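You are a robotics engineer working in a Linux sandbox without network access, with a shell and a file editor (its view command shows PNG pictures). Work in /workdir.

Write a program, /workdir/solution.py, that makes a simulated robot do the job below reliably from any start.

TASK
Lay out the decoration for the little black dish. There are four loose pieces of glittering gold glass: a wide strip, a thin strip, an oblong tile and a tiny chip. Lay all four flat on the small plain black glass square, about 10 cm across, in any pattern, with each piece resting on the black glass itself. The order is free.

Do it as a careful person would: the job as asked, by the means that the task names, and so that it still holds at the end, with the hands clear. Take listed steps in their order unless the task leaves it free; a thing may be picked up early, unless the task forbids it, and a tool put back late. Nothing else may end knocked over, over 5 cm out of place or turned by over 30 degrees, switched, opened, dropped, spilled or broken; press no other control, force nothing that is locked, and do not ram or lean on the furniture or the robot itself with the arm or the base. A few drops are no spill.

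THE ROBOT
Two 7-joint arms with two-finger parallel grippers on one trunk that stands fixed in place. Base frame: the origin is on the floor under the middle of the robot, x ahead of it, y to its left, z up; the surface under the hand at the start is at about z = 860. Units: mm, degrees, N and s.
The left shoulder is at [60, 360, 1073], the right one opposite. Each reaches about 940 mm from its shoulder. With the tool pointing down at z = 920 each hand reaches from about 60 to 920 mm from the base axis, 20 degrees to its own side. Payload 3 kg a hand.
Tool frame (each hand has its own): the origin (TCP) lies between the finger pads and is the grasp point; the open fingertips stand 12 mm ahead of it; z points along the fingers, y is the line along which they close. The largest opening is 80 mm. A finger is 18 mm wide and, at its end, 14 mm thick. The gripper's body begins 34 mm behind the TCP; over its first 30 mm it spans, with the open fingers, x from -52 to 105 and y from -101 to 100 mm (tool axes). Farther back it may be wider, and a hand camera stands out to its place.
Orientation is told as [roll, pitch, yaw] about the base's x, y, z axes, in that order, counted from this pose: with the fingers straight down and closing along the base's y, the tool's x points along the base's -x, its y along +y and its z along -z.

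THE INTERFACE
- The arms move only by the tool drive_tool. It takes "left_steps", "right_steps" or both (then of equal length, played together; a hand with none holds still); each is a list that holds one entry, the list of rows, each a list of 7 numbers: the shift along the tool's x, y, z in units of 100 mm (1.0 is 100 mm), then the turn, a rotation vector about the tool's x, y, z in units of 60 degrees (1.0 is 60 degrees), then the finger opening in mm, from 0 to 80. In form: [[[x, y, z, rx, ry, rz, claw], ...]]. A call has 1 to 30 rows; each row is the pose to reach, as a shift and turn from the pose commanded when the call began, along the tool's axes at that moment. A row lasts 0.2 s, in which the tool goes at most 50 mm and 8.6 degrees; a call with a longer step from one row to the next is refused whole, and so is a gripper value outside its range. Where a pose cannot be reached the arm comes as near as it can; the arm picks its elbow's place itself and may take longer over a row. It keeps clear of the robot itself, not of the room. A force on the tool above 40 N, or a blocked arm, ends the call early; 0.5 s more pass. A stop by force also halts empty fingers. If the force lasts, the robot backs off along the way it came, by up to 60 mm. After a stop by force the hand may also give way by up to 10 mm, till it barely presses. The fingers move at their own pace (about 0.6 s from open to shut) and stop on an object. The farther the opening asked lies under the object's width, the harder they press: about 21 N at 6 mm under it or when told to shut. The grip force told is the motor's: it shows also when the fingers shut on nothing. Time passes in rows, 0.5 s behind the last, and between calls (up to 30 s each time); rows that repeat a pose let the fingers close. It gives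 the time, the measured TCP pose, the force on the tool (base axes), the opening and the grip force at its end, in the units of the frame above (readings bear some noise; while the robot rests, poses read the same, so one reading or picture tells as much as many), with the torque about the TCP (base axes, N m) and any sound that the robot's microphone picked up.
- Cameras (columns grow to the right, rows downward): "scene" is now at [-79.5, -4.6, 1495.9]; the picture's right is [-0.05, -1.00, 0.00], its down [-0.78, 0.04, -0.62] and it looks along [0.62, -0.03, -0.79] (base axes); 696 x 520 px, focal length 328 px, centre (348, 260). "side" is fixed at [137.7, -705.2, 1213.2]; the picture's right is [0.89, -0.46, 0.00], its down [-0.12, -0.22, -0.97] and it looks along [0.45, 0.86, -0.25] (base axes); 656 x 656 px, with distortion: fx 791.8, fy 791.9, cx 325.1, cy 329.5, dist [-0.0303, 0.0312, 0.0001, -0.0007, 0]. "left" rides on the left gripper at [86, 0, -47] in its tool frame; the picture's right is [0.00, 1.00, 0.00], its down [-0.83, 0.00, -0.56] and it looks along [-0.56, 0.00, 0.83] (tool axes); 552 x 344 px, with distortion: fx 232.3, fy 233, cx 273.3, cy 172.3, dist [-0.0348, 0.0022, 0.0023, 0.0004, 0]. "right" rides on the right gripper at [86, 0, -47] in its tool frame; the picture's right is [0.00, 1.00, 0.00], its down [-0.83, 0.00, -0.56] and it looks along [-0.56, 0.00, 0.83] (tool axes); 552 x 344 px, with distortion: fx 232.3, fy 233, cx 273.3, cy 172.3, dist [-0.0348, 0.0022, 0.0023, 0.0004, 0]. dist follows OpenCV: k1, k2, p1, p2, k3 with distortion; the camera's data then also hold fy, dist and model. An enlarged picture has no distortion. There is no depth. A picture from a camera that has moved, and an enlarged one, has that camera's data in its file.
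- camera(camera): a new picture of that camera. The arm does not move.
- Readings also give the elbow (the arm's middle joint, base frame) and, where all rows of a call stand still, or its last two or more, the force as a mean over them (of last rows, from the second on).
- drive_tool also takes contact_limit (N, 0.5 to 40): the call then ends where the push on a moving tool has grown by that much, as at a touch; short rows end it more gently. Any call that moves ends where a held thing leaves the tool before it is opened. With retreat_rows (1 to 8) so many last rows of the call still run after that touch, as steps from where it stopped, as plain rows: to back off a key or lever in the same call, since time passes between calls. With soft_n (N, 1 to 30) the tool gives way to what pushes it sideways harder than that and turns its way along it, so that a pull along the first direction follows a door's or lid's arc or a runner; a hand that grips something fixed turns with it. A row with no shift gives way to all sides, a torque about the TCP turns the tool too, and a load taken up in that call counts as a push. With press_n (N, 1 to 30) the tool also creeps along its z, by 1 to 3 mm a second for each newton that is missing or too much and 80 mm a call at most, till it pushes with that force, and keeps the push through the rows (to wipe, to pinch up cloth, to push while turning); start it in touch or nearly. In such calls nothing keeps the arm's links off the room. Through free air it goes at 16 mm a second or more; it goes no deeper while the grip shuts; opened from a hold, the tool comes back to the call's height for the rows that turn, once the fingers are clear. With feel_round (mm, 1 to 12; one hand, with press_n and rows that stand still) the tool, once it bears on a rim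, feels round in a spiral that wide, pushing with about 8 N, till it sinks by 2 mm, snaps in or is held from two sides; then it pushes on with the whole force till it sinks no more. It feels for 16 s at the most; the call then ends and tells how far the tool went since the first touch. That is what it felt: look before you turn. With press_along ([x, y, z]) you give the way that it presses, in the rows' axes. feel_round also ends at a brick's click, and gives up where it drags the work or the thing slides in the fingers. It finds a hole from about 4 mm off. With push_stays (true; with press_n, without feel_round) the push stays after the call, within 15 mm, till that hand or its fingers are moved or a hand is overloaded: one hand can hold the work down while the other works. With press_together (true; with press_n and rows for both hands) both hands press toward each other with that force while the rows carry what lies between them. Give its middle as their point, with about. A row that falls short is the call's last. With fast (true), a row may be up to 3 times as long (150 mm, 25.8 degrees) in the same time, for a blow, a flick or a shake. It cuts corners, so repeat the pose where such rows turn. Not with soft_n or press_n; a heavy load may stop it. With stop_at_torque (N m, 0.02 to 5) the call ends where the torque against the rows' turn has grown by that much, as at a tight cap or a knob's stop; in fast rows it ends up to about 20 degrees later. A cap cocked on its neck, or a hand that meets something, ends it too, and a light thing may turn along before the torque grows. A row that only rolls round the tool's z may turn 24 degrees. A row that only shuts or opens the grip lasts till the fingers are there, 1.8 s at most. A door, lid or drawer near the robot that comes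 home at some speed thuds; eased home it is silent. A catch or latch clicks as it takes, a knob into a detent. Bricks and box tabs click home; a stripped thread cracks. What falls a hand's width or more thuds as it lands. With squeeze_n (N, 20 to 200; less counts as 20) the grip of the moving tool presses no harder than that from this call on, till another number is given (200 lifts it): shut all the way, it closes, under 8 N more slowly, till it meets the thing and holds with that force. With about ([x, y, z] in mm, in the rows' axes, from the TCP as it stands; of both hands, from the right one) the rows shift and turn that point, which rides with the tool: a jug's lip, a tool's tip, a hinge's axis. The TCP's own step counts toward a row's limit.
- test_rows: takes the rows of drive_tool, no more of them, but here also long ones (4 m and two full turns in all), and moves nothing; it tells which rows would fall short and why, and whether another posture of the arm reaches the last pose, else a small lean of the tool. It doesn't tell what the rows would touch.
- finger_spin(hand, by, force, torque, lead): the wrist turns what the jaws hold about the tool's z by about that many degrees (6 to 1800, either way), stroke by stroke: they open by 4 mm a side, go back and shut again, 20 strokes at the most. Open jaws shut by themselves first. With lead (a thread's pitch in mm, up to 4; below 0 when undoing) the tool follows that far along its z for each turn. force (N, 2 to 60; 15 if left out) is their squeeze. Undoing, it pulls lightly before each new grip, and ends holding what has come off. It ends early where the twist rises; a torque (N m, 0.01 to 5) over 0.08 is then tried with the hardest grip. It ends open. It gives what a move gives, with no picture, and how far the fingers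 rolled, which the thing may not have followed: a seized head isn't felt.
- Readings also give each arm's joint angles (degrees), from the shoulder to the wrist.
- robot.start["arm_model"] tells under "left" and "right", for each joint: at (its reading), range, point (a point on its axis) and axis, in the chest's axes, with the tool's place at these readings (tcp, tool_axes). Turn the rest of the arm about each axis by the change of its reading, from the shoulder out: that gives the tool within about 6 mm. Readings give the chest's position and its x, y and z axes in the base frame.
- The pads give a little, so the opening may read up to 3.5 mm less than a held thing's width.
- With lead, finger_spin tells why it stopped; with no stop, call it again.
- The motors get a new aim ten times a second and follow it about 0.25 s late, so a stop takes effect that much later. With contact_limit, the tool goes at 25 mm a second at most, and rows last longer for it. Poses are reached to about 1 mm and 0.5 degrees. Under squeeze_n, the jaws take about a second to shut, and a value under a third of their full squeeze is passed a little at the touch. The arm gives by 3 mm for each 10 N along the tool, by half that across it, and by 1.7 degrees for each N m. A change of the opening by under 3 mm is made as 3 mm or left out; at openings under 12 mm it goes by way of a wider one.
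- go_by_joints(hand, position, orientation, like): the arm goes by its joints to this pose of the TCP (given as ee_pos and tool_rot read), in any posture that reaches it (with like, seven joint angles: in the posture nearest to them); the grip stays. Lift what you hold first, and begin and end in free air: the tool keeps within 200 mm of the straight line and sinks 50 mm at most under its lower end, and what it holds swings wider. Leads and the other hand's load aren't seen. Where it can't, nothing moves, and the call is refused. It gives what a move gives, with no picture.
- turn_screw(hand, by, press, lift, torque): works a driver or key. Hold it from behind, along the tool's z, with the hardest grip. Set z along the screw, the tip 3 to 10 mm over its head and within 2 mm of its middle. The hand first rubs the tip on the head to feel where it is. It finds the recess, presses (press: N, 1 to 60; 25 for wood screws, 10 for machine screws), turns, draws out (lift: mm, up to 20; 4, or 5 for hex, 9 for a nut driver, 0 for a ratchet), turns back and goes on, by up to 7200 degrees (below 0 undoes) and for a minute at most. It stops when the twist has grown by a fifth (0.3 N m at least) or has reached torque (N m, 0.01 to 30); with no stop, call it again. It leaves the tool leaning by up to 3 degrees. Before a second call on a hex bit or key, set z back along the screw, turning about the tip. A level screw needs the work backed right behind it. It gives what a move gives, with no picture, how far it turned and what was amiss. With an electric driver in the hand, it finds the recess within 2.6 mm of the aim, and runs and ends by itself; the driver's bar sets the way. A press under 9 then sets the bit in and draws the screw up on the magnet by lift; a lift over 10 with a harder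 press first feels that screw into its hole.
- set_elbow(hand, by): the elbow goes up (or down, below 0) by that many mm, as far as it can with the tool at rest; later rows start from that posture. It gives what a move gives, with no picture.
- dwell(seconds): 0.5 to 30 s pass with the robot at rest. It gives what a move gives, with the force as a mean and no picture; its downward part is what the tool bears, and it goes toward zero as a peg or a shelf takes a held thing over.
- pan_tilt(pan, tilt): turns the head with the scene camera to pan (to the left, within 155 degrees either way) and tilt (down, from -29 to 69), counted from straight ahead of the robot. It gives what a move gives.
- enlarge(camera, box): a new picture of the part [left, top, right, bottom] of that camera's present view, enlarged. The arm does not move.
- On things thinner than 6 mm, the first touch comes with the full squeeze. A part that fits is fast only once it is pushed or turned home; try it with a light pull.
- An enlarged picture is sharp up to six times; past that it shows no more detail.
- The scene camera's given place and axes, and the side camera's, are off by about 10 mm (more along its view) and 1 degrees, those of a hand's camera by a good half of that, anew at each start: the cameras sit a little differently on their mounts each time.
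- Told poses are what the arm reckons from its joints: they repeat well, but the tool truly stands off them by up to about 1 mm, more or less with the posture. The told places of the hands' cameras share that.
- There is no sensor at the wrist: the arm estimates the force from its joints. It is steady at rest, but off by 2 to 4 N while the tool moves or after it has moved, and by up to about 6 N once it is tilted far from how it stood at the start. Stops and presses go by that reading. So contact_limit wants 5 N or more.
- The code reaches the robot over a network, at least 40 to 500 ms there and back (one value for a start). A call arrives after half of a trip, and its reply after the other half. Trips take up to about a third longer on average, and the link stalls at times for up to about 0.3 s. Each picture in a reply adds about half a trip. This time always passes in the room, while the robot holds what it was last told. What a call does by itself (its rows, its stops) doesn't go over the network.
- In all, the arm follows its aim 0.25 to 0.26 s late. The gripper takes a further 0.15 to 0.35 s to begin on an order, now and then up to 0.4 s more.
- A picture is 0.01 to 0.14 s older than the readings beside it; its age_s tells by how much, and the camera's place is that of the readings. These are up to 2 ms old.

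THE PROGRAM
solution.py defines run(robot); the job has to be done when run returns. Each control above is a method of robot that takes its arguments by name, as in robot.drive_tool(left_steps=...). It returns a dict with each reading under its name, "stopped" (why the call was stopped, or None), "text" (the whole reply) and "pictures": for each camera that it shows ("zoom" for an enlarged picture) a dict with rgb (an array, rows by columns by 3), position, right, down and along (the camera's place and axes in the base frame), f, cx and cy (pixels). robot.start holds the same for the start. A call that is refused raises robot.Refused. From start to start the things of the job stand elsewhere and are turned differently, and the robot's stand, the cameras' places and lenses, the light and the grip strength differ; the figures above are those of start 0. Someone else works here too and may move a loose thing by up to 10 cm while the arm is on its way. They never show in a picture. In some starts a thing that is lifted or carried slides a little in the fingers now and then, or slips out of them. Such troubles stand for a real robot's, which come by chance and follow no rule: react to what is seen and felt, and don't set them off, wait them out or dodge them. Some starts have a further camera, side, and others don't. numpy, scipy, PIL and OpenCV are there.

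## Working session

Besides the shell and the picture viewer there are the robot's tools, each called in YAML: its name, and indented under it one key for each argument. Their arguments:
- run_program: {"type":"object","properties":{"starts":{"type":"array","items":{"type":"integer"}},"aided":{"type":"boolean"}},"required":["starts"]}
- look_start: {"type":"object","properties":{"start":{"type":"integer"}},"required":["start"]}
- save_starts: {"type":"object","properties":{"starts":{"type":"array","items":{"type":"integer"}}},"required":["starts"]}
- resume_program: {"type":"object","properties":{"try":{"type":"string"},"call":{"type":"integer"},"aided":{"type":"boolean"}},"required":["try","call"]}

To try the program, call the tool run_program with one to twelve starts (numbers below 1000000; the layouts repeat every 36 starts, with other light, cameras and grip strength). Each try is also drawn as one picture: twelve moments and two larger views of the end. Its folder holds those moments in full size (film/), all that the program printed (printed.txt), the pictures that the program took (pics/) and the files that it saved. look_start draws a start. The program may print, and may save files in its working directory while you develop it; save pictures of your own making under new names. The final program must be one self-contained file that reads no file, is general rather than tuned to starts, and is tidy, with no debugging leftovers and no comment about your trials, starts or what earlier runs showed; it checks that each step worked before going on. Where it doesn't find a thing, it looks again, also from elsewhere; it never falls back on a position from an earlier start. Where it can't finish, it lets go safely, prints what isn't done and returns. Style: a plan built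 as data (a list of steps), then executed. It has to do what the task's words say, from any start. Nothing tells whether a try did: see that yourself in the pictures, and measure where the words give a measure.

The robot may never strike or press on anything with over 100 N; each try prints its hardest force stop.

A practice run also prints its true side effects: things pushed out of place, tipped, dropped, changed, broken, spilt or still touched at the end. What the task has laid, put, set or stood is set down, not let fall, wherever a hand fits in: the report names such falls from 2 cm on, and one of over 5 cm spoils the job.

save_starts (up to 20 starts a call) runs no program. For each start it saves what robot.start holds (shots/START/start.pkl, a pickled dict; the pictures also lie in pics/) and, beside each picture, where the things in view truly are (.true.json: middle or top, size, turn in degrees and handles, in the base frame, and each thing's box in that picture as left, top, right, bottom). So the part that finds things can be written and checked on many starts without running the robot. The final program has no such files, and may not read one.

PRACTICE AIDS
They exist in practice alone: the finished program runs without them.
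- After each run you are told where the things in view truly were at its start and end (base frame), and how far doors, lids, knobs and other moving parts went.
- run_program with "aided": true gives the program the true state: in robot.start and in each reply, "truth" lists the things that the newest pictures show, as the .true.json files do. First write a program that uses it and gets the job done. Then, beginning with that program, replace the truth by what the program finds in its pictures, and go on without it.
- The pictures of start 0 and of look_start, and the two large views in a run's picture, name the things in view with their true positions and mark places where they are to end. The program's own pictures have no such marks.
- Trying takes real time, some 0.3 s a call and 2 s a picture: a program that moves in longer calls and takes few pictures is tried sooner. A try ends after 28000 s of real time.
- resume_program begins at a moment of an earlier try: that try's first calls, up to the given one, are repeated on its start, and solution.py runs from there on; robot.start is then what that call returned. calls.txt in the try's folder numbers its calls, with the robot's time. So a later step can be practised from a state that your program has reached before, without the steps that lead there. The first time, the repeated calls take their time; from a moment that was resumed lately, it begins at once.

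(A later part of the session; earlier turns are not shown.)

```bash
cd /workdir; cat > tools_sum.py <<'E'
import pickle, json, glob, numpy as np
for s in range(36):
    try: d=pickle.load(open(f'shots/{s}/start.pkl','rb'))
    except Exception as e: continue
    T={}
    for f in glob.glob(f'shots/{s}/pics/*.true.json'):
        for t in json.load(open(f))['things']: T[t['name']]=t
    print('---',s,list(d['pictures']),d['left_ee_pos'],d['right_ee_pos'],d['left_tool_rot'],d['right_tool_rot'])
    for n,t in T.items():
        if 'dichroic' in n or 'black' in n or 'white glass sheet' in n: print('   ',n,t['centre'],t['size'],t['yaw'],t['tilt'],t['foot_top_z'])
E
python3 tools_sum.py; python3 -c "
import pickle
d=pickle.load(open('shots/0/start.pkl','rb'))
for k,v in d.items():
    if k!='pictures': print(k,':',v)
print({k:(v if k!='rgb' else v.shape) for k,v in d['pictures']['left'].items()})
"
```

```text
--- 0 ['scene', 'right', 'left', 'side'] [527.5, 264.3, 1081.8] [640.9, -212.6, 1065.2] [0.0, 0.0, 0.0] [0.0, 0.0, 0.0]
    wide dichroic glass strip [647.0, -143.0, 864.0] [70.0, 10.0, 3.0] 57.0 0 [863.0, 866.0]
    black glass square [347.0, 111.0, 861.0] [100.0, 100.0, 3.0] 51.0 0 [860.0, 863.0]
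    thin dichroic glass strip [675.0, 15.0, 864.0] [71.0, 5.0, 3.0] 45.0 0 [863.0, 866.0]
    dichroic glass tile [663.0, 37.0, 864.0] [28.0, 18.0, 3.0] -123.0 0 [863.0, 866.0]
    small dichroic glass chip [663.0, 17.0, 864.0] [10.0, 8.0, 3.0] 166.0 0 [863.0, 866.0]
    big black glass sheet [664.0, -107.0, 861.0] [401.0, 277.0, 3.0] -90.0 0 [860.0, 863.0]
    big white glass sheet [776.0, -229.0, 864.0] [263.0, 208.0, 3.0] -90.0 0 [863.0, 866.0]
--- 1 ['scene', 'right', 'left', 'side'] [498.8, 203.2, 1090.7] [500.6, -223.0, 1097.0] [0.0, -0.1, 0.0] [0.0, 0.0, 0.1]
    wide dichroic glass strip [596.0, -73.0, 864.0] [70.0, 10.0, 3.0] 127.0 0 [863.0, 866.0]
    black glass square [303.0, -5.0, 861.0] [100.0, 100.0, 3.0] 42.0 0 [860.0, 863.0]
    thin dichroic glass strip [625.0, -35.0, 864.0] [71.0, 5.0, 3.0] 45.0 0 [863.0, 866.0]
    dichroic glass tile [613.0, -13.0, 864.0] [28.0, 18.0, 3.0] -123.0 0 [863.0, 866.0]
    small dichroic glass chip [613.0, -33.0, 864.0] [10.0, 8.0, 3.0] 166.0 0 [863.0, 866.0]
    big black glass sheet [614.0, -157.0, 861.0] [401.0, 277.0, 3.0] -90.0 0 [860.0, 863.0]
    big white glass sheet [726.0, -279.0, 864.0] [263.0, 208.0, 3.0] -90.0 0 [863.0, 866.0]
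--- 2 ['scene', 'right', 'left', 'side'] [606.4, 198.4, 1129.3] [607.9, -209.3, 1057.8] [0.0, 0.0, 0.0] [0.0, 0.0, 0.0]
    wide dichroic glass strip [563.0, -115.0, 864.0] [70.0, 10.0, 3.0] 132.0 0 [863.0, 866.0]
    black glass square [323.0, 120.0, 861.0] [100.0, 100.0, 3.0] -84.0 0 [860.0, 863.0]
    thin dichroic glass strip [625.0, -35.0, 864.0] [71.0, 5.0, 3.0] 45.0 0 [863.0, 866.0]
    dichroic glass tile [613.0, -13.0, 864.0] [28.0, 18.0, 3.0] -123.0 0 [863.0, 866.0]
    small dichroic glass chip [613.0, -33.0, 864.0] [10.0, 8.0, 3.0] 166.0 0 [863.0, 866.0]
    big black glass sheet [614.0, -157.0, 861.0] [401.0, 277.0, 3.0] -90.0 0 [860.0, 863.0]
    big white glass sheet [726.0, -279.0, 864.0] [263.0, 208.0, 3.0] -90.0 0 [863.0, 866.0]
--- 3 ['scene', 'right', 'left', 'side'] [504.3, 220.7, 1106.8] [487.5, -177.3, 1066.0] [0.0, 0.0, 0.0] [0.0, 0.0, 0.0]
    wide dichroic glass strip [735.0, -62.0, 864.0] [70.0, 10.0, 3.0] 37.0 0 [863.0, 866.0]
    black glass square [445.0, -10.0, 861.0] [100.0, 100.0, 3.0] -29.0 0 [860.0, 863.0]
    thin dichroic glass strip [675.0, 15.0, 864.0] [71.0, 5.0, 3.0] 45.0 0 [863.0, 866.0]
    dichroic glass tile [663.0, 37.0, 864.0] [28.0, 18.0, 3.0] -123.0 0 [863.0, 866.0]
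    small dichroic glass chip [663.0, 17.0, 864.0] [10.0, 8.0, 3.0] 166.0 0 [863.0, 866.0]
    big black glass sheet [664.0, -107.0, 861.0] [401.0, 277.0, 3.0] -90.0 0 [860.0, 863.0]
    big white glass sheet [776.0, -229.0, 864.0] [263.0, 208.0, 3.0] -90.0 0 [863.0, 866.0]
--- 4 ['scene', 'right', 'left', 'side'] [498.9, 225.8, 1120.9] [522.9, -184.4, 1097.6] [0.0, -0.1, 0.0] [0.0, -0.1, -0.1]
    wide dichroic glass strip [553.0, -149.0, 864.0] [70.0, 10.0, 3.0] -29.0 0 [863.0, 866.0]
    black glass square [326.0, 248.0, 861.0] [100.0, 100.0, 3.0] -80.0 0 [860.0, 863.0]
    thin dichroic glass strip [625.0, -35.0, 864.0] [71.0, 5.0, 3.0] 45.0 0 [863.0, 866.0]
    dichroic glass tile [613.0, -13.0, 864.0] [28.0, 18.0, 3.0] -123.0 0 [863.0, 866.0]
    small dichroic glass chip [613.0, -33.0, 864.0] [10.0, 8.0, 3.0] 166.0 0 [863.0, 866.0]
    big black glass sheet [614.0, -157.0, 861.0] [401.0, 277.0, 3.0] -90.0 0 [860.0, 863.0]
    big white glass sheet [726.0, -279.0, 864.0] [263.0, 208.0, 3.0] -90.0 0 [863.0, 866.0]
--- 5 ['scene', 'right', 'left', 'side'] [499.7, 156.0, 1106.5] [588.9, -299.6, 1110.0] [0.0, 0.0, -0.1] [0.0, 0.0, 0.0]
    wide dichroic glass strip [592.0, -136.0, 864.0] [70.0, 10.0, 3.0] 153.0 0 [863.0, 866.0]
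    black glass square [411.0, -124.0, 861.0] [100.0, 100.0, 3.0] 171.0 0 [860.0, 863.0]
    thin dichroic glass strip [675.0, -85.0, 864.0] [71.0, 5.0, 3.0] 45.0 0 [863.0, 866.0]
    dichroic glass tile [663.0, -63.0, 864.0] [28.0, 18.0, 3.0] -123.0 0 [863.0, 866.0]
    small dichroic glass chip [663.0, -83.0, 864.0] [10.0, 8.0, 3.0] 166.0 0 [863.0, 866.0]
    big black glass sheet [664.0, -207.0, 861.0] [401.0, 277.0, 3.0] -90.0 0 [860.0, 863.0]
    big white glass sheet [776.0, -329.0, 864.0] [263.0, 208.0, 3.0] -90.0 0 [863.0, 866.0]
--- 6 ['scene', 'right', 'left', 'side'] [480.8, 233.4, 1146.0] [621.4, -299.1, 1090.4] [0.0, 0.1, -0.1] [0.0, 0.0, 0.1]
    wide dichroic glass strip [673.0, -59.0, 864.0] [70.0, 10.0, 3.0] 133.0 0 [863.0, 866.0]
    black glass square [601.0, 151.0, 861.0] [100.0, 100.0, 3.0] -90.0 0 [860.0, 863.0]
    thin dichroic glass strip [675.0, 15.0, 864.0] [71.0, 5.0, 3.0] 45.0 0 [863.0, 866.0]
    dichroic glass tile [663.0, 37.0, 864.0] [28.0, 18.0, 3.0] -123.0 0 [863.0, 866.0]
    small dichroic glass chip [663.0, 17.0, 864.0] [10.0, 8.0, 3.0] 166.0 0 [863.0, 866.0]
    big white glass sheet [776.0, -229.0, 864.0] [263.0, 208.0, 3.0] -90.0 0 [863.0, 866.0]
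    big black glass sheet [664.0, -107.0, 861.0] [401.0, 277.0, 3.0] -90.0 0 [860.0, 863.0]
--- 7 ['scene', 'right', 'left', 'side'] [651.4, 208.3, 1108.0] [495.9, -295.4, 1151.4] [0.0, 0.0, 0.0] [0.3, -0.2, -0.2]
    wide dichroic glass strip [585.0, -277.0, 864.0] [70.0, 10.0, 3.0] -7.0 0 [863.0, 866.0]
    black glass square [380.0, 16.0, 861.0] [100.0, 100.0, 3.0] 152.0 0 [860.0, 863.0]
    thin dichroic glass strip [675.0, -85.0, 864.0] [71.0, 5.0, 3.0] 45.0 0 [863.0, 866.0]
    dichroic glass tile [663.0, -63.0, 864.0] [28.0, 18.0, 3.0] -123.0 0 [863.0, 866.0]
    small dichroic glass chip [663.0, -83.0, 864.0] [10.0, 8.0, 3.0] 166.0 0 [863.0, 866.0]
    big black glass sheet [664.0, -207.0, 861.0] [401.0, 277.0, 3.0] -90.0 0 [860.0, 863.0]
    big white glass sheet [776.0, -329.0, 864.0] [263.0, 208.0, 3.0] -90.0 0 [863.0, 866.0]
--- 8 ['scene', 'right', 'left', 'side'] [629.8, 270.1, 1102.7] [483.2, -209.3, 1068.8] [0.0, 0.0, 0.0] [0.0, 0.0, 0.0]
    wide dichroic glass strip [551.0, -214.0, 864.0] [70.0, 10.0, 3.0] -67.0 0 [863.0, 866.0]
    black glass square [429.0, 131.0, 861.0] [100.0, 100.0, 3.0] 16.0 0 [860.0, 863.0]
    thin dichroic glass strip [675.0, -35.0, 864.0] [71.0, 5.0, 3.0] 45.0 0 [863.0, 866.0]
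    dichroic glass tile [663.0, -13.0, 864.0] [28.0, 18.0, 3.0] -123.0 0 [863.0, 866.0]
    small dichroic glass chip [663.0, -33.0, 864.0] [10.0, 8.0, 3.0] 166.0 0 [863.0, 866.0]
    big black glass sheet [664.0, -157.0, 861.0] [401.0, 277.0, 3.0] -90.0 0 [860.0, 863.0]
    big white glass sheet [776.0, -279.0, 864.0] [263.0, 208.0, 3.0] -90.0 0 [863.0, 866.0]
--- 9 ['scene', 'right', 'left', 'side'] [560.7, 278.8, 1044.5] [614.3, -202.4, 1073.3] [0.0, 0.0, 0.0] [0.0, 0.0, 0.0]
    wide dichroic glass strip [676.0, -101.0, 864.0] [70.0, 10.0, 3.0] -150.0 0 [863.0, 866.0]
    black glass square [465.0, -17.0, 861.0] [100.0, 100.0, 3.0] 139.0 0 [860.0, 863.0]
    thin dichroic glass strip [775.0, 15.0, 864.0] [71.0, 5.0, 3.0] 45.0 0 [863.0, 866.0]
    dichroic glass tile [763.0, 37.0, 864.0] [28.0, 18.0, 3.0] -123.0 0 [863.0, 866.0]
    small dichroic glass chip [763.0, 17.0, 864.0] [10.0, 8.0, 3.0] 166.0 0 [863.0, 866.0]
    big black glass sheet [764.0, -107.0, 861.0] [401.0, 277.0, 3.0] -90.0 0 [860.0, 863.0]
    big white glass sheet [876.0, -229.0, 864.0] [263.0, 208.0, 3.0] -90.0 0 [863.0, 866.0]
--- 10 ['scene', 'right', 'left', 'side'] [655.9, 212.8, 1133.1] [487.0, -185.2, 1064.2] [0.0, 0.0, 0.0] [0.0, 0.1, 0.0]
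    wide dichroic glass strip [540.0, -45.0, 864.0] [70.0, 10.0, 3.0] -39.0 0 [863.0, 866.0]
    black glass square [376.0, -17.0, 861.0] [100.0, 100.0, 3.0] -54.0 0 [860.0, 863.0]
    thin dichroic glass strip [625.0, 15.0, 864.0] [71.0, 5.0, 3.0] 45.0 0 [863.0, 866.0]
    dichroic glass tile [613.0, 37.0, 864.0] [28.0, 18.0, 3.0] -123.0 0 [863.0, 866.0]
    small dichroic glass chip [613.0, 17.0, 864.0] [10.0, 8.0, 3.0] 166.0 0 [863.0, 866.0]
    big black glass sheet [614.0, -107.0, 861.0] [401.0, 277.0, 3.0] -90.0 0 [860.0, 863.0]
    big white glass sheet [726.0, -229.0, 864.0] [263.0, 208.0, 3.0] -90.0 0 [863.0, 866.0]
--- 11 ['scene', 'right', 'left', 'side'] [635.1, 254.1, 1118.3] [468.0, -248.7, 1087.0] [0.1, -0.1, 0.0] [0.0, -0.1, 0.1]
    wide dichroic glass strip [560.0, -78.0, 864.0] [70.0, 10.0, 3.0] 27.0 0 [863.0, 866.0]
    black glass square [350.0, 10.0, 861.0] [100.0, 100.0, 3.0] -127.0 0 [860.0, 863.0]
    thin dichroic glass strip [675.0, 15.0, 864.0] [71.0, 5.0, 3.0] 45.0 0 [863.0, 866.0]
    dichroic glass tile [663.0, 37.0, 864.0] [28.0, 18.0, 3.0] -123.0 0 [863.0, 866.0]
    small dichroic glass chip [663.0, 17.0, 864.0] [10.0, 8.0, 3.0] 166.0 0 [863.0, 866.0]
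    big black glass sheet [664.0, -107.0, 861.0] [401.0, 277.0, 3.0] -90.0 0 [860.0, 863.0]
    big white glass sheet [776.0, -229.0, 864.0] [263.0, 208.0, 3.0] -90.0 0 [863.0, 866.0]
--- 12 ['scene', 'right', 'left', 'side'] [513.8, 254.5, 1096.3] [479.3, -215.2, 1050.3] [0.0, 0.0, -0.1] [0.0, 0.0, 0.0]
    wide dichroic glass strip [572.0, -61.0, 864.0] [70.0, 10.0, 3.0] 120.0 0 [863.0, 866.0]
    black glass square [349.0, -57.0, 861.0] [100.0, 100.0, 3.0] 29.0 0 [860.0, 863.0]
    thin dichroic glass strip [675.0, 15.0, 864.0] [71.0, 5.0, 3.0] 45.0 0 [863.0, 866.0]
    dichroic glass tile [663.0, 37.0, 864.0] [28.0, 18.0, 3.0] -123.0 0 [863.0, 866.0]
    small dichroic glass chip [663.0, 17.0, 864.0] [10.0, 8.0, 3.0] 166.0 0 [863.0, 866.0]
    big black glass sheet [664.0, -107.0, 861.0] [401.0, 277.0, 3.0] -90.0 0 [860.0, 863.0]
    big white glass sheet [776.0, -229.0, 864.0] [263.0, 208.0, 3.0] -90.0 0 [863.0, 866.0]
--- 13 ['scene', 'right', 'left', 'side'] [539.5, 142.9, 1131.8] [542.0, -347.7, 1099.1] [0.0, 0.0, 0.0] [0.0, 0.0, 0.0]
    wide dichroic glass strip [663.0, -169.0, 864.0] [70.0, 10.0, 3.0] -104.0 0 [863.0, 866.0]
    black glass square [337.0, 84.0, 861.0] [100.0, 100.0, 3.0] 109.0 0 [860.0, 863.0]
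    thin dichroic glass strip [625.0, -135.0, 864.0] [71.0, 5.0, 3.0] 45.0 0 [863.0, 866.0]
    dichroic glass tile [613.0, -113.0, 864.0] [28.0, 18.0, 3.0] -123.0 0 [863.0, 866.0]
    small dichroic glass chip [613.0, -133.0, 864.0] [10.0, 8.0, 3.0] 166.0 0 [863.0, 866.0]
    big black glass sheet [614.0, -257.0, 861.0] [401.0, 277.0, 3.0] -90.0 0 [860.0, 863.0]
    big white glass sheet [726.0, -379.0, 864.0] [263.0, 208.0, 3.0] -90.0 0 [863.0, 866.0]
--- 14 ['scene', 'right', 'left', 'side'] [544.5, 267.2, 1053.1] [598.8, -198.7, 1134.5] [0.0, 0.0, -0.1] [0.0, 0.0, 0.0]
    wide dichroic glass strip [580.0, -144.0, 864.0] [70.0, 10.0, 3.0] -20.0 0 [863.0, 866.0]
    black glass square [365.0, 66.0, 861.0] [100.0, 100.0, 3.0] -156.0 0 [860.0, 863.0]
    thin dichroic glass strip [625.0, 15.0, 864.0] [71.0, 5.0, 3.0] 45.0 0 [863.0, 866.0]
    dichroic glass tile [613.0, 37.0, 864.0] [28.0, 18.0, 3.0] -123.0 0 [863.0, 866.0]
    small dichroic glass chip [613.0, 17.0, 864.0] [10.0, 8.0, 3.0] 166.0 0 [863.0, 866.0]
    big black glass sheet [614.0, -107.0, 861.0] [401.0, 277.0, 3.0] -90.0 0 [860.0, 863.0]
    big white glass sheet [726.0, -229.0, 864.0] [263.0, 208.0, 3.0] -90.0 0 [863.0, 866.0]
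--- 15 ['scene', 'right', 'left', 'side'] [484.1, 318.5, 1065.3] [525.4, -193.7, 1137.8] [0.0, 0.0, 0.0] [0.0, 0.0, 0.1]
    wide dichroic glass strip [681.0, 54.0, 864.0] [70.0, 10.0, 3.0] -81.0 0 [863.0, 866.0]
    black glass square [417.0, -37.0, 861.0] [100.0, 100.0, 3.0] -27.0 0 [860.0, 863.0]
    thin dichroic glass strip [675.0, 115.0, 864.0] [71.0, 5.0, 3.0] 45.0 0 [863.0, 866.0]
    dichroic glass tile [663.0, 137.0, 864.0] [28.0, 18.0, 3.0] -123.0 0 [863.0, 866.0]
    small dichroic glass chip [663.0, 117.0, 864.0] [10.0, 8.0, 3.0] 166.0 0 [863.0, 866.0]
    big black glass sheet [664.0, -7.0, 861.0] [401.0, 277.0, 3.0] -90.0 0 [860.0, 863.0]
    big white glass sheet [776.0, -129.0, 864.0] [263.0, 208.0, 3.0] -90.0 0 [863.0, 866.0]
--- 16 ['scene', 'right', 'left', 'side'] [611.6, 160.3, 1136.9] [585.1, -287.3, 1050.9] [0.0, 0.0, 0.0] [0.0, 0.0, 0.0]
    wide dichroic glass strip [577.0, -45.0, 864.0] [70.0, 10.0, 3.0] -18.0 0 [863.0, 866.0]
    black glass square [379.0, -35.0, 861.0] [100.0, 100.0, 3.0] -36.0 0 [860.0, 863.0]
    thin dichroic glass strip [675.0, -35.0, 864.0] [71.0, 5.0, 3.0] 45.0 0 [863.0, 866.0]
    dichroic glass tile [663.0, -13.0, 864.0] [28.0, 18.0, 3.0] -123.0 0 [863.0, 866.0]
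    small dichroic glass chip [663.0, -33.0, 864.0] [10.0, 8.0, 3.0] 166.0 0 [863.0, 866.0]
    big black glass sheet [664.0, -157.0, 861.0] [401.0, 277.0, 3.0] -90.0 0 [860.0, 863.0]
    big white glass sheet [776.0, -279.0, 864.0] [263.0, 208.0, 3.0] -90.0 0 [863.0, 866.0]
--- 17 ['scene', 'right', 'left', 'side'] [573.6, 259.2, 1042.7] [562.1, -285.7, 1142.8] [0.0, 0.0, 0.0] [0.0, 0.0, -0.1]
    wide dichroic glass strip [566.0, -145.0, 864.0] [70.0, 10.0, 3.0] -51.0 0 [863.0, 866.0]
    black glass square [393.0, 292.0, 861.0] [100.0, 100.0, 3.0] -134.0 0 [860.0, 863.0]
    thin dichroic glass strip [625.0, -35.0, 864.0] [71.0, 5.0, 3.0] 45.0 0 [863.0, 866.0]
    dichroic glass tile [613.0, -13.0, 864.0] [28.0, 18.0, 3.0] -123.0 0 [863.0, 866.0]
    small dichroic glass chip [613.0, -33.0, 864.0] [10.0, 8.0, 3.0] 166.0 0 [863.0, 866.0]
    big black glass sheet [614.0, -157.0, 861.0] [401.0, 277.0, 3.0] -90.0 0 [860.0, 863.0]
    big white glass sheet [726.0, -279.0, 864.0] [263.0, 208.0, 3.0] -90.0 0 [863.0, 866.0]
--- 18 ['scene', 'right', 'left', 'side'] [541.4, 216.8, 1050.4] [534.7, -289.2, 1146.7] [0.1, 0.0, 0.1] [0.0, 0.0, 0.0]
    wide dichroic glass strip [749.0, -168.0, 864.0] [70.0, 10.0, 3.0] 178.0 0 [863.0, 866.0]
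    black glass square [432.0, 88.0, 861.0] [100.0, 100.0, 3.0] -126.0 0 [860.0, 863.0]
    thin dichroic glass strip [675.0, -85.0, 864.0] [71.0, 5.0, 3.0] 45.0 0 [863.0, 866.0]
    dichroic glass tile [663.0, -63.0, 864.0] [28.0, 18.0, 3.0] -123.0 0 [863.0, 866.0]
    small dichroic glass chip [663.0, -83.0, 864.0] [10.0, 8.0, 3.0] 166.0 0 [863.0, 866.0]
    big black glass sheet [664.0, -207.0, 861.0] [401.0, 277.0, 3.0] -90.0 0 [860.0, 863.0]
    big white glass sheet [776.0, -329.0, 864.0] [263.0, 208.0, 3.0] -90.0 0 [863.0, 866.0]
--- 19 ['scene', 'right', 'left', 'side'] [522.1, 139.3, 1131.2] [584.7, -281.3, 1075.0] [0.0, 0.0, 0.0] [0.0, 0.1, -0.1]
    wide dichroic glass strip [544.0, -79.0, 864.0] [70.0, 10.0, 3.0] 168.0 0 [863.0, 866.0]
    black glass square [473.0, 58.0, 861.0] [100.0, 100.0, 3.0] 119.0 0 [860.0, 863.0]
    thin dichroic glass strip [625.0, -135.0, 864.0] [71.0, 5.0, 3.0] 45.0 0 [863.0, 866.0]
    dichroic glass tile [613.0, -113.0, 864.0] [28.0, 18.0, 3.0] -123.0 0 [863.0, 866.0]
    small dichroic glass chip [613.0, -133.0, 864.0] [10.0, 8.0, 3.0] 166.0 0 [863.0, 866.0]
    big black glass sheet [614.0, -257.0, 861.0] [401.0, 277.0, 3.0] -90.0 0 [860.0, 863.0]
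< truncated lines 161-164 >
...0, 3.0] -98.0 0 [860.0, 863.0]
    thin dichroic glass strip [675.0, -85.0, 864.0] [71.0, 5.0, 3.0] 45.0 0 [863.0, 866.0]
    dichroic glass tile [663.0, -63.0, 864.0] [28.0, 18.0, 3.0] -123.0 0 [863.0, 866.0]
    small dichroic glass chip [663.0, -83.0, 864.0] [10.0, 8.0, 3.0] 166.0 0 [863.0, 866.0]
    big black glass sheet [664.0, -207.0, 861.0] [401.0, 277.0, 3.0] -90.0 0 [860.0, 863.0]
    big white glass sheet [776.0, -329.0, 864.0] [263.0, 208.0, 3.0] -90.0 0 [863.0, 866.0]
--- 21 ['scene', 'right', 'left', 'side'] [543.8, 145.0, 1099.8] [596.8, -295.4, 1122.2] [0.0, 0.0, 0.0] [0.0, 0.0, 0.0]
    wide dichroic glass strip [582.0, -256.0, 864.0] [70.0, 10.0, 3.0] 99.0 0 [863.0, 866.0]
    black glass square [361.0, 168.0, 861.0] [100.0, 100.0, 3.0] -13.0 0 [860.0, 863.0]
    thin dichroic glass strip [675.0, -85.0, 864.0] [71.0, 5.0, 3.0] 45.0 0 [863.0, 866.0]
    dichroic glass tile [663.0, -63.0, 864.0] [28.0, 18.0, 3.0] -123.0 0 [863.0, 866.0]
    small dichroic glass chip [663.0, -83.0, 864.0] [10.0, 8.0, 3.0] 166.0 0 [863.0, 866.0]
    big black glass sheet [664.0, -207.0, 861.0] [401.0, 277.0, 3.0] -90.0 0 [860.0, 863.0]
    big white glass sheet [776.0, -329.0, 864.0] [263.0, 208.0, 3.0] -90.0 0 [863.0, 866.0]
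--- 22 ['scene', 'right', 'left', 'side'] [561.0, 204.3, 1141.9] [533.7, -280.9, 1078.2] [0.0, 0.1, 0.0] [0.0, 0.0, 0.0]
    wide dichroic glass strip [603.0, -97.0, 864.0] [70.0, 10.0, 3.0] 63.0 0 [863.0, 866.0]
    black glass square [359.0, -99.0, 861.0] [100.0, 100.0, 3.0] -29.0 0 [860.0, 863.0]
    thin dichroic glass strip [675.0, -85.0, 864.0] [71.0, 5.0, 3.0] 45.0 0 [863.0, 866.0]
    dichroic glass tile [663.0, -63.0, 864.0] [28.0, 18.0, 3.0] -123.0 0 [863.0, 866.0]
    small dichroic glass chip [663.0, -83.0, 864.0] [10.0, 8.0, 3.0] 166.0 0 [863.0, 866.0]
    big black glass sheet [664.0, -207.0, 861.0] [401.0, 277.0, 3.0] -90.0 0 [860.0, 863.0]
    big white glass sheet [776.0, -329.0, 864.0] [263.0, 208.0, 3.0] -90.0 0 [863.0, 866.0]
--- 23 ['scene', 'right', 'left', 'side'] [501.5, 209.6, 1095.8] [553.7, -234.1, 1058.6] [0.0, 0.0, 0.0] [0.0, 0.0, 0.0]
    wide dichroic glass strip [690.0, -39.0, 864.0] [70.0, 10.0, 3.0] -7.0 0 [863.0, 866.0]
    black glass square [463.0, -107.0, 861.0] [100.0, 100.0, 3.0] 104.0 0 [860.0, 863.0]
    thin dichroic glass strip [775.0, 15.0, 864.0] [71.0, 5.0, 3.0] 45.0 0 [863.0, 866.0]
    dichroic glass tile [763.0, 37.0, 864.0] [28.0, 18.0, 3.0] -123.0 0 [863.0, 866.0]
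    small dichroic glass chip [763.0, 17.0, 864.0] [10.0, 8.0, 3.0] 166.0 0 [863.0, 866.0]
    big black glass sheet [764.0, -107.0, 861.0] [401.0, 277.0, 3.0] -90.0 0 [860.0, 863.0]
    big white glass sheet [876.0, -229.0, 864.0] [263.0, 208.0, 3.0] -90.0 0 [863.0, 866.0]
--- 24 ['scene', 'right', 'left', 'side'] [636.6, 184.5, 1067.8] [496.7, -263.8, 1124.7] [0.0, 0.0, 0.1] [0.0, 0.1, -0.2]
    wide dichroic glass strip [655.0, -202.0, 864.0] [70.0, 10.0, 3.0] -103.0 0 [863.0, 866.0]
    black glass square [530.0, 158.0, 861.0] [100.0, 100.0, 3.0] -124.0 0 [860.0, 863.0]
    thin dichroic glass strip [675.0, -35.0, 864.0] [71.0, 5.0, 3.0] 45.0 0 [863.0, 866.0]
    dichroic glass tile [663.0, -13.0, 864.0] [28.0, 18.0, 3.0] -123.0 0 [863.0, 866.0]
    small dichroic glass chip [663.0, -33.0, 864.0] [10.0, 8.0, 3.0] 166.0 0 [863.0, 866.0]
    big black glass sheet [664.0, -157.0, 861.0] [401.0, 277.0, 3.0] -90.0 0 [860.0, 863.0]
    big white glass sheet [776.0, -279.0, 864.0] [263.0, 208.0, 3.0] -90.0 0 [863.0, 866.0]
--- 25 ['scene', 'right', 'left', 'side'] [642.6, 258.1, 1113.6] [512.3, -206.4, 1123.8] [0.0, 0.0, 0.0] [0.0, 0.0, 0.0]
    wide dichroic glass strip [669.0, 35.0, 864.0] [70.0, 10.0, 3.0] -5.0 0 [863.0, 866.0]
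    black glass square [465.0, -83.0, 861.0] [100.0, 100.0, 3.0] 86.0 0 [860.0, 863.0]
    thin dichroic glass strip [725.0, 65.0, 864.0] [71.0, 5.0, 3.0] 45.0 0 [863.0, 866.0]
    dichroic glass tile [713.0, 87.0, 864.0] [28.0, 18.0, 3.0] -123.0 0 [863.0, 866.0]
    small dichroic glass chip [713.0, 67.0, 864.0] [10.0, 8.0, 3.0] 166.0 0 [863.0, 866.0]
    big black glass sheet [714.0, -57.0, 861.0] [401.0, 277.0, 3.0] -90.0 0 [860.0, 863.0]
    big white glass sheet [826.0, -179.0, 864.0] [263.0, 208.0, 3.0] -90.0 0 [863.0, 866.0]
--- 26 ['scene', 'right', 'left', 'side'] [509.6, 147.3, 1043.8] [484.2, -211.0, 1061.4] [0.0, 0.0, 0.0] [0.0, 0.0, 0.0]
    wide dichroic glass strip [540.0, -208.0, 864.0] [70.0, 10.0, 3.0] 63.0 0 [863.0, 866.0]
    black glass square [312.0, 174.0, 861.0] [100.0, 100.0, 3.0] 68.0 0 [860.0, 863.0]
    thin dichroic glass strip [625.0, -35.0, 864.0] [71.0, 5.0, 3.0] 45.0 0 [863.0, 866.0]
    dichroic glass tile [613.0, -13.0, 864.0] [28.0, 18.0, 3.0] -123.0 0 [863.0, 866.0]
    small dichroic glass chip [613.0, -33.0, 864.0] [10.0, 8.0, 3.0] 166.0 0 [863.0, 866.0]
    big black glass sheet [614.0, -157.0, 861.0] [401.0, 277.0, 3.0] -90.0 0 [860.0, 863.0]
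    big white glass sheet [726.0, -279.0, 864.0] [263.0, 208.0, 3.0] -90.0 0 [863.0, 866.0]
--- 27 ['scene', 'right', 'left', 'side'] [592.6, 216.1, 1110.1] [597.5, -226.4, 1103.1] [0.0, 0.0, 0.0] [0.0, 0.0, 0.0]
    wide dichroic glass strip [516.0, -41.0, 864.0] [70.0, 10.0, 3.0] 103.0 0 [863.0, 866.0]
    black glass square [366.0, 23.0, 861.0] [100.0, 100.0, 3.0] -129.0 0 [860.0, 863.0]
    thin dichroic glass strip [625.0, 15.0, 864.0] [71.0, 5.0, 3.0] 45.0 0 [863.0, 866.0]
    dichroic glass tile [613.0, 37.0, 864.0] [28.0, 18.0, 3.0] -123.0 0 [863.0, 866.0]
    small dichroic glass chip [613.0, 17.0, 864.0] [10.0, 8.0, 3.0] 166.0 0 [863.0, 866.0]
    big black glass sheet [614.0, -107.0, 861.0] [401.0, 277.0, 3.0] -90.0 0 [860.0, 863.0]
    big white glass sheet [726.0, -229.0, 864.0] [263.0, 208.0, 3.0] -90.0 0 [863.0, 866.0]
--- 28 ['scene', 'right', 'left', 'side'] [608.6, 169.6, 1125.4] [531.1, -273.5, 1149.4] [0.0, 0.0, 0.0] [0.0, 0.0, 0.0]
    wide dichroic glass strip [739.0, -274.0, 864.0] [70.0, 10.0, 3.0] 153.0 0 [863.0, 866.0]
    black glass square [547.0, 226.0, 861.0] [100.0, 100.0, 3.0] 66.0 0 [860.0, 863.0]
    thin dichroic glass strip [775.0, -85.0, 864.0] [71.0, 5.0, 3.0] 45.0 0 [863.0, 866.0]
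    dichroic glass tile [763.0, -63.0, 864.0] [28.0, 18.0, 3.0] -123.0 0 [863.0, 866.0]
    small dichroic glass chip [763.0, -83.0, 864.0] [10.0, 8.0, 3.0] 166.0 0 [863.0, 866.0]
    big black glass sheet [764.0, -207.0, 861.0] [401.0, 277.0, 3.0] -90.0 0 [860.0, 863.0]
--- 29 ['scene', 'right', 'left', 'side'] [494.0, 154.9, 1045.1] [555.3, -285.1, 1113.0] [0.0, 0.0, 0.0] [0.0, -0.1, 0.1]
    wide dichroic glass strip [466.0, -169.0, 863.0] [70.0, 10.0, 3.0] -54.0 4 [860.0, 866.0]
    black glass square [540.0, 87.0, 861.0] [100.0, 100.0, 3.0] 0.0 0 [860.0, 863.0]
    thin dichroic glass strip [625.0, -135.0, 864.0] [71.0, 5.0, 3.0] 45.0 0 [863.0, 866.0]
    dichroic glass tile [613.0, -113.0, 864.0] [28.0, 18.0, 3.0] -123.0 0 [863.0, 866.0]
    small dichroic glass chip [613.0, -133.0, 864.0] [10.0, 8.0, 3.0] 166.0 0 [863.0, 866.0]
    big black glass sheet [614.0, -257.0, 861.0] [401.0, 277.0, 3.0] -90.0 0 [860.0, 863.0]
    big white glass sheet [726.0, -379.0, 864.0] [263.0, 208.0, 3.0] -90.0 0 [863.0, 866.0]
--- 30 ['scene', 'right', 'left', 'side'] [479.3, 242.4, 1047.1] [587.2, -181.2, 1133.0] [0.0, 0.0, -0.1] [0.0, 0.0, 0.0]
    wide dichroic glass strip [764.0, -77.0, 864.0] [70.0, 10.0, 3.0] 98.0 0 [863.0, 866.0]
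    black glass square [503.0, 173.0, 861.0] [100.0, 100.0, 3.0] -143.0 0 [860.0, 863.0]
    thin dichroic glass strip [725.0, -35.0, 864.0] [71.0, 5.0, 3.0] 45.0 0 [863.0, 866.0]
    dichroic glass tile [713.0, -13.0, 864.0] [28.0, 18.0, 3.0] -123.0 0 [863.0, 866.0]
    small dichroic glass chip [713.0, -33.0, 864.0] [10.0, 8.0, 3.0] 166.0 0 [863.0, 866.0]
    big black glass sheet [714.0, -157.0, 861.0] [401.0, 277.0, 3.0] -90.0 0 [860.0, 863.0]
    big white glass sheet [826.0, -279.0, 864.0] [263.0, 208.0, 3.0] -90.0 0 [863.0, 866.0]
--- 31 ['scene', 'right', 'left', 'side'] [573.1, 192.7, 1062.2] [500.3, -231.1, 1044.7] [0.0, 0.0, 0.0] [0.0, 0.0, 0.0]
    wide dichroic glass strip [656.0, -81.0, 864.0] [70.0, 10.0, 3.0] 82.0 0 [863.0, 866.0]
    black glass square [550.0, 121.0, 861.0] [100.0, 100.0, 3.0] 108.0 0 [860.0, 863.0]
    thin dichroic glass strip [625.0, -35.0, 864.0] [71.0, 5.0, 3.0] 45.0 0 [863.0, 866.0]
    dichroic glass tile [613.0, -13.0, 864.0] [28.0, 18.0, 3.0] -123.0 0 [863.0, 866.0]
    small dichroic glass chip [613.0, -33.0, 864.0] [10.0, 8.0, 3.0] 166.0 0 [863.0, 866.0]
    big black glass sheet [614.0, -157.0, 861.0] [401.0, 277.0, 3.0] -90.0 0 [860.0, 863.0]
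    big white glass sheet [726.0, -279.0, 864.0] [263.0, 208.0, 3.0] -90.0 0 [863.0, 866.0]
--- 32 ['scene', 'right', 'left', 'side'] [513.2, 240.6, 1130.1] [582.0, -277.6, 1140.6] [0.0, 0.0, 0.0] [0.0, 0.0, 0.0]
    wide dichroic glass strip [583.0, -130.0, 864.0] [70.0, 10.0, 3.0] 82.0 0 [863.0, 866.0]
    black glass square [320.0, 252.0, 861.0] [100.0, 100.0, 3.0] -169.0 0 [860.0, 863.0]
    thin dichroic glass strip [625.0, -35.0, 864.0] [71.0, 5.0, 3.0] 45.0 0 [863.0, 866.0]
    dichroic glass tile [613.0, -13.0, 864.0] [28.0, 18.0, 3.0] -123.0 0 [863.0, 866.0]
    small dichroic glass chip [613.0, -33.0, 864.0] [10.0, 8.0, 3.0] 166.0 0 [863.0, 866.0]
    big black glass sheet [614.0, -157.0, 861.0] [401.0, 277.0, 3.0] -90.0 0 [860.0, 863.0]
    big white glass sheet [726.0, -279.0, 864.0] [263.0, 208.0, 3.0] -90.0 0 [863.0, 866.0]
--- 33 ['scene', 'right', 'left', 'side'] [565.7, 92.5, 1136.3] [491.6, -306.9, 1097.4] [0.0, 0.0, 0.0] [0.0, 0.0, 0.0]
    wide dichroic glass strip [715.0, -180.0, 864.0] [70.0, 10.0, 3.0] 3.0 0 [863.0, 866.0]
    black glass square [319.0, -20.0, 861.0] [100.0, 100.0, 3.0] -169.0 0 [860.0, 863.0]
    thin dichroic glass strip [625.0, -85.0, 864.0] [71.0, 5.0, 3.0] 45.0 0 [863.0, 866.0]
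    dichroic glass tile [613.0, -63.0, 864.0] [28.0, 18.0, 3.0] -123.0 0 [863.0, 866.0]
    small dichroic glass chip [613.0, -83.0, 864.0] [10.0, 8.0, 3.0] 166.0 0 [863.0, 866.0]
    big black glass sheet [614.0, -207.0, 861.0] [401.0, 277.0, 3.0] -90.0 0 [860.0, 863.0]
    big white glass sheet [726.0, -329.0, 864.0] [263.0, 208.0, 3.0] -90.0 0 [863.0, 866.0]
--- 34 ['scene', 'right', 'left', 'side'] [487.8, 160.0, 1120.3] [503.0, -209.6, 1061.3] [0.0, 0.0, -0.1] [0.0, 0.0, 0.0]
    wide dichroic glass strip [520.0, -137.0, 864.0] [70.0, 10.0, 3.0] -38.0 0 [863.0, 866.0]
    black glass square [538.0, 152.0, 861.0] [100.0, 100.0, 3.0] 170.0 0 [860.0, 863.0]
    thin dichroic glass strip [625.0, -35.0, 864.0] [71.0, 5.0, 3.0] 45.0 0 [863.0, 866.0]
    dichroic glass tile [613.0, -13.0, 864.0] [28.0, 18.0, 3.0] -123.0 0 [863.0, 866.0]
    small dichroic glass chip [613.0, -33.0, 864.0] [10.0, 8.0, 3.0] 166.0 0 [863.0, 866.0]
    big black glass sheet [614.0, -157.0, 861.0] [401.0, 277.0, 3.0] -90.0 0 [860.0, 863.0]
    big white glass sheet [726.0, -279.0, 864.0] [263.0, 208.0, 3.0] -90.0 0 [863.0, 866.0]
--- 35 ['scene', 'right', 'left', 'side'] [497.1, 128.3, 1140.1] [557.4, -366.1, 1118.8] [0.0, 0.0, 0.0] [0.0, 0.0, 0.0]
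    wide dichroic glass strip [825.0, -172.0, 863.0] [70.0, 10.0, 3.0] -170.0 3 [860.0, 866.0]
    black glass square [327.0, -149.0, 861.0] [100.0, 100.0, 3.0] 3.0 0 [860.0, 863.0]
    thin dichroic glass strip [675.0, -85.0, 864.0] [71.0, 5.0, 3.0] 45.0 0 [863.0, 866.0]
    dichroic glass tile [663.0, -63.0, 864.0] [28.0, 18.0, 3.0] -123.0 0 [863.0, 866.0]
    small dichroic glass chip [663.0, -83.0, 864.0] [10.0, 8.0, 3.0] 166.0 0 [863.0, 866.0]
    big black glass sheet [664.0, -207.0, 861.0] [401.0, 277.0, 3.0] -90.0 0 [860.0, 863.0]
    big white glass sheet [776.0, -329.0, 864.0] [263.0, 208.0, 3.0] -90.0 0 [863.0, 866.0]
stopped : None
text : time: 0.0
left_ee_pos: [527.5, 264.3, 1081.8]
left_tool_rot: [0.0, 0.0, 0.0]
left_force: [0.0, 0.0, 0.0]
left_ft_torque: [0.0, 0.0, 0.0]
left_opening: 79.9
left_finger_force: 0.1
left_joint angles: [6.1, -12.5, 5.2, 130.9, 1.3, 61.6, 10.5]
left_elbow: [70.9, 350.9, 1399.0]
right_ee_pos: [640.9, -212.6, 1065.2]
right_tool_rot: [0.0, 0.0, 0.0]
right_force: [0.0, 0.0, 0.0]
right_ft_torque: [0.0, 0.0, 0.0]
right_opening: 79.9
right_finger_force: 0.0
right_joint angles: [9.3, 9.1, 5.2, 107.7, -0.9, 63.2, 14.9]
right_elbow: [188.0, -330.9, 1372.1]
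chest position: [0.0, 0.0, 1073.0]
chest axes: [[1.0, -0.0002, 0.0], [0.0002, 1.0, 0.0], [0.0, 0.0, 1.0]]
head pan, tilt: [-3.1, 51.8]
time : 0.0
left_ee_pos : [527.5, 264.3, 1081.8]
left_tool_rot : [0.0, 0.0, 0.0]
left_force : [0.0, 0.0, 0.0]
left_ft_torque : [0.0, 0.0, 0.0]
left_opening : 79.9
left_finger_force : 0.1
left_joint angles : [6.1, -12.5, 5.2, 130.9, 1.3, 61.6, 10.5]
left_elbow : [70.9, 350.9, 1399.0]
right_ee_pos : [640.9, -212.6, 1065.2]
right_tool_rot : [0.0, 0.0, 0.0]
right_force : [0.0, 0.0, 0.0]
right_ft_torque : [0.0, 0.0, 0.0]
right_opening : 79.9
right_finger_force : 0.0
right_joint angles : [9.3, 9.1, 5.2, 107.7, -0.9, 63.2, 14.9]
right_elbow : [188.0, -330.9, 1372.1]
chest position : [0.0, 0.0, 1073.0]
chest axes : [[1.0, -0.0002, 0.0], [0.0002, 1.0, 0.0], [0.0, 0.0, 1.0]]
head pan, tilt : [-3.1, 51.8]
arm_model : {'left': {'at': [6.06, -12.51, 5.22, 130.89, 1.29, 61.59, 10.54], 'range': [[-164.0, 164.0], [-99.0, 99.0], [-164.0, 164.0], [6.0, 174.0], [-164.0, 164.0], [-33.0, 179.0], [-209.0, 119.0]], 'point': [[60.0, 360.0, 0.0], [60.0, 360.0, 0.0], [-8.1, 367.2, 308.5], [70.9, 351.3, 326.3], [441.2, 280.5, 216.1], [441.2, 280.5, 216.1], [527.6, 264.4, 109.0]], 'axis': [[0.0, 0.0, -1.0], [0.1055, 0.9944, 0.0], [0.2155, -0.0229, -0.9762], [0.1934, 0.9809, 0.0197], [-0.8646, 0.1609, 0.476], [0.183, 0.9831, 0.0], [0.0002, 0.0, 1.0]], 'slides': [False, False, False, False, False, False, False], 'tcp': [527.6, 264.4, 9.0], 'tool_axes': [[-1.0, 0.0001, 0.0002], [0.0001, 1.0, 0.0], [-0.0002, 0.0, -1.0]]}, 'right': {'at': [9.3, 9.14, 5.23, 107.72, -0.94, 63.19, 14.89], 'range': [[-164.0, 164.0], [-99.0, 99.0], [-164.0, 164.0], [6.0, 174.0], [-164.0, 164.0], [-33.0, 179.0], [-209.0, 119.0]], 'point': [[60.0, -360.0, 0.0], [60.0, -360.0, 0.0], [109.6, -351.9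, 312.0], [188.4, -331.4, 298.9], [555.9, -235.1, 199.3], [555.9, -235.1, 199.3], [640.9, -212.5, 92.2]], 'axis': [[0.0, 0.0, 1.0], [-0.1616, 0.9869, 0.0], [0.1568, 0.0257, 0.9873], [-0.2498, 0.9682, 0.0145], [0.8624, 0.2292, -0.4513], [-0.2569, 0.9664, -0.0001], [-0.0002, -0.0001, -1.0]], 'slides': [False, False, False, False, False, False, False], 'tcp': [640.9, -212.5, -7.8], 'tool_axes': [[-1.0, 0.0, 0.0002], [0.0, 1.0, -0.0001], [-0.0002, -0.0001, -1.0]]}}
{'position': array([ 442.1,  264.3, 1129.5]), 'right': array([-6.e-04,  1.e+00, -8.e-04]), 'down': array([0.8275, 0.001 , 0.5615]), 'along': array([ 5.615e-01, -2.000e-04, -8.275e-01]), 'f': 232.3, 'cx': 273.3, 'cy': 172.3, 'fy': 233.0, 'dist': array([-0.0348,  0.0022,  0.0023,  0.0004,  0.    ]), 'model': 'radial', 'age_s': 0.037, 'rgb': (344, 552, 3)}
```

```bash
cd /workdir; mkdir -p view; cat > tools_mont.py <<'E'
import pickle, numpy as np, cv2
for k in range(3):
    rows=[]
    for r in range(4):
        row=[]
        for c in range(3):
            s=k*12+r*3+c
            d=pickle.load(open(f'shots/{s}/start.pkl','rb'))
            im=d['pictures']['scene']['rgb'][60:380,:].copy()
            cv2.putText(im,str(s),(10,30),0,1,(255,255,0),2)
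            row.append(im)
        rows.append(np.hstack(row))
    cv2.imwrite(f'view/scenes{k}.png',np.vstack(rows)[:,:,::-1])
E
python3 tools_mont.py
```

```text
(no output)
```

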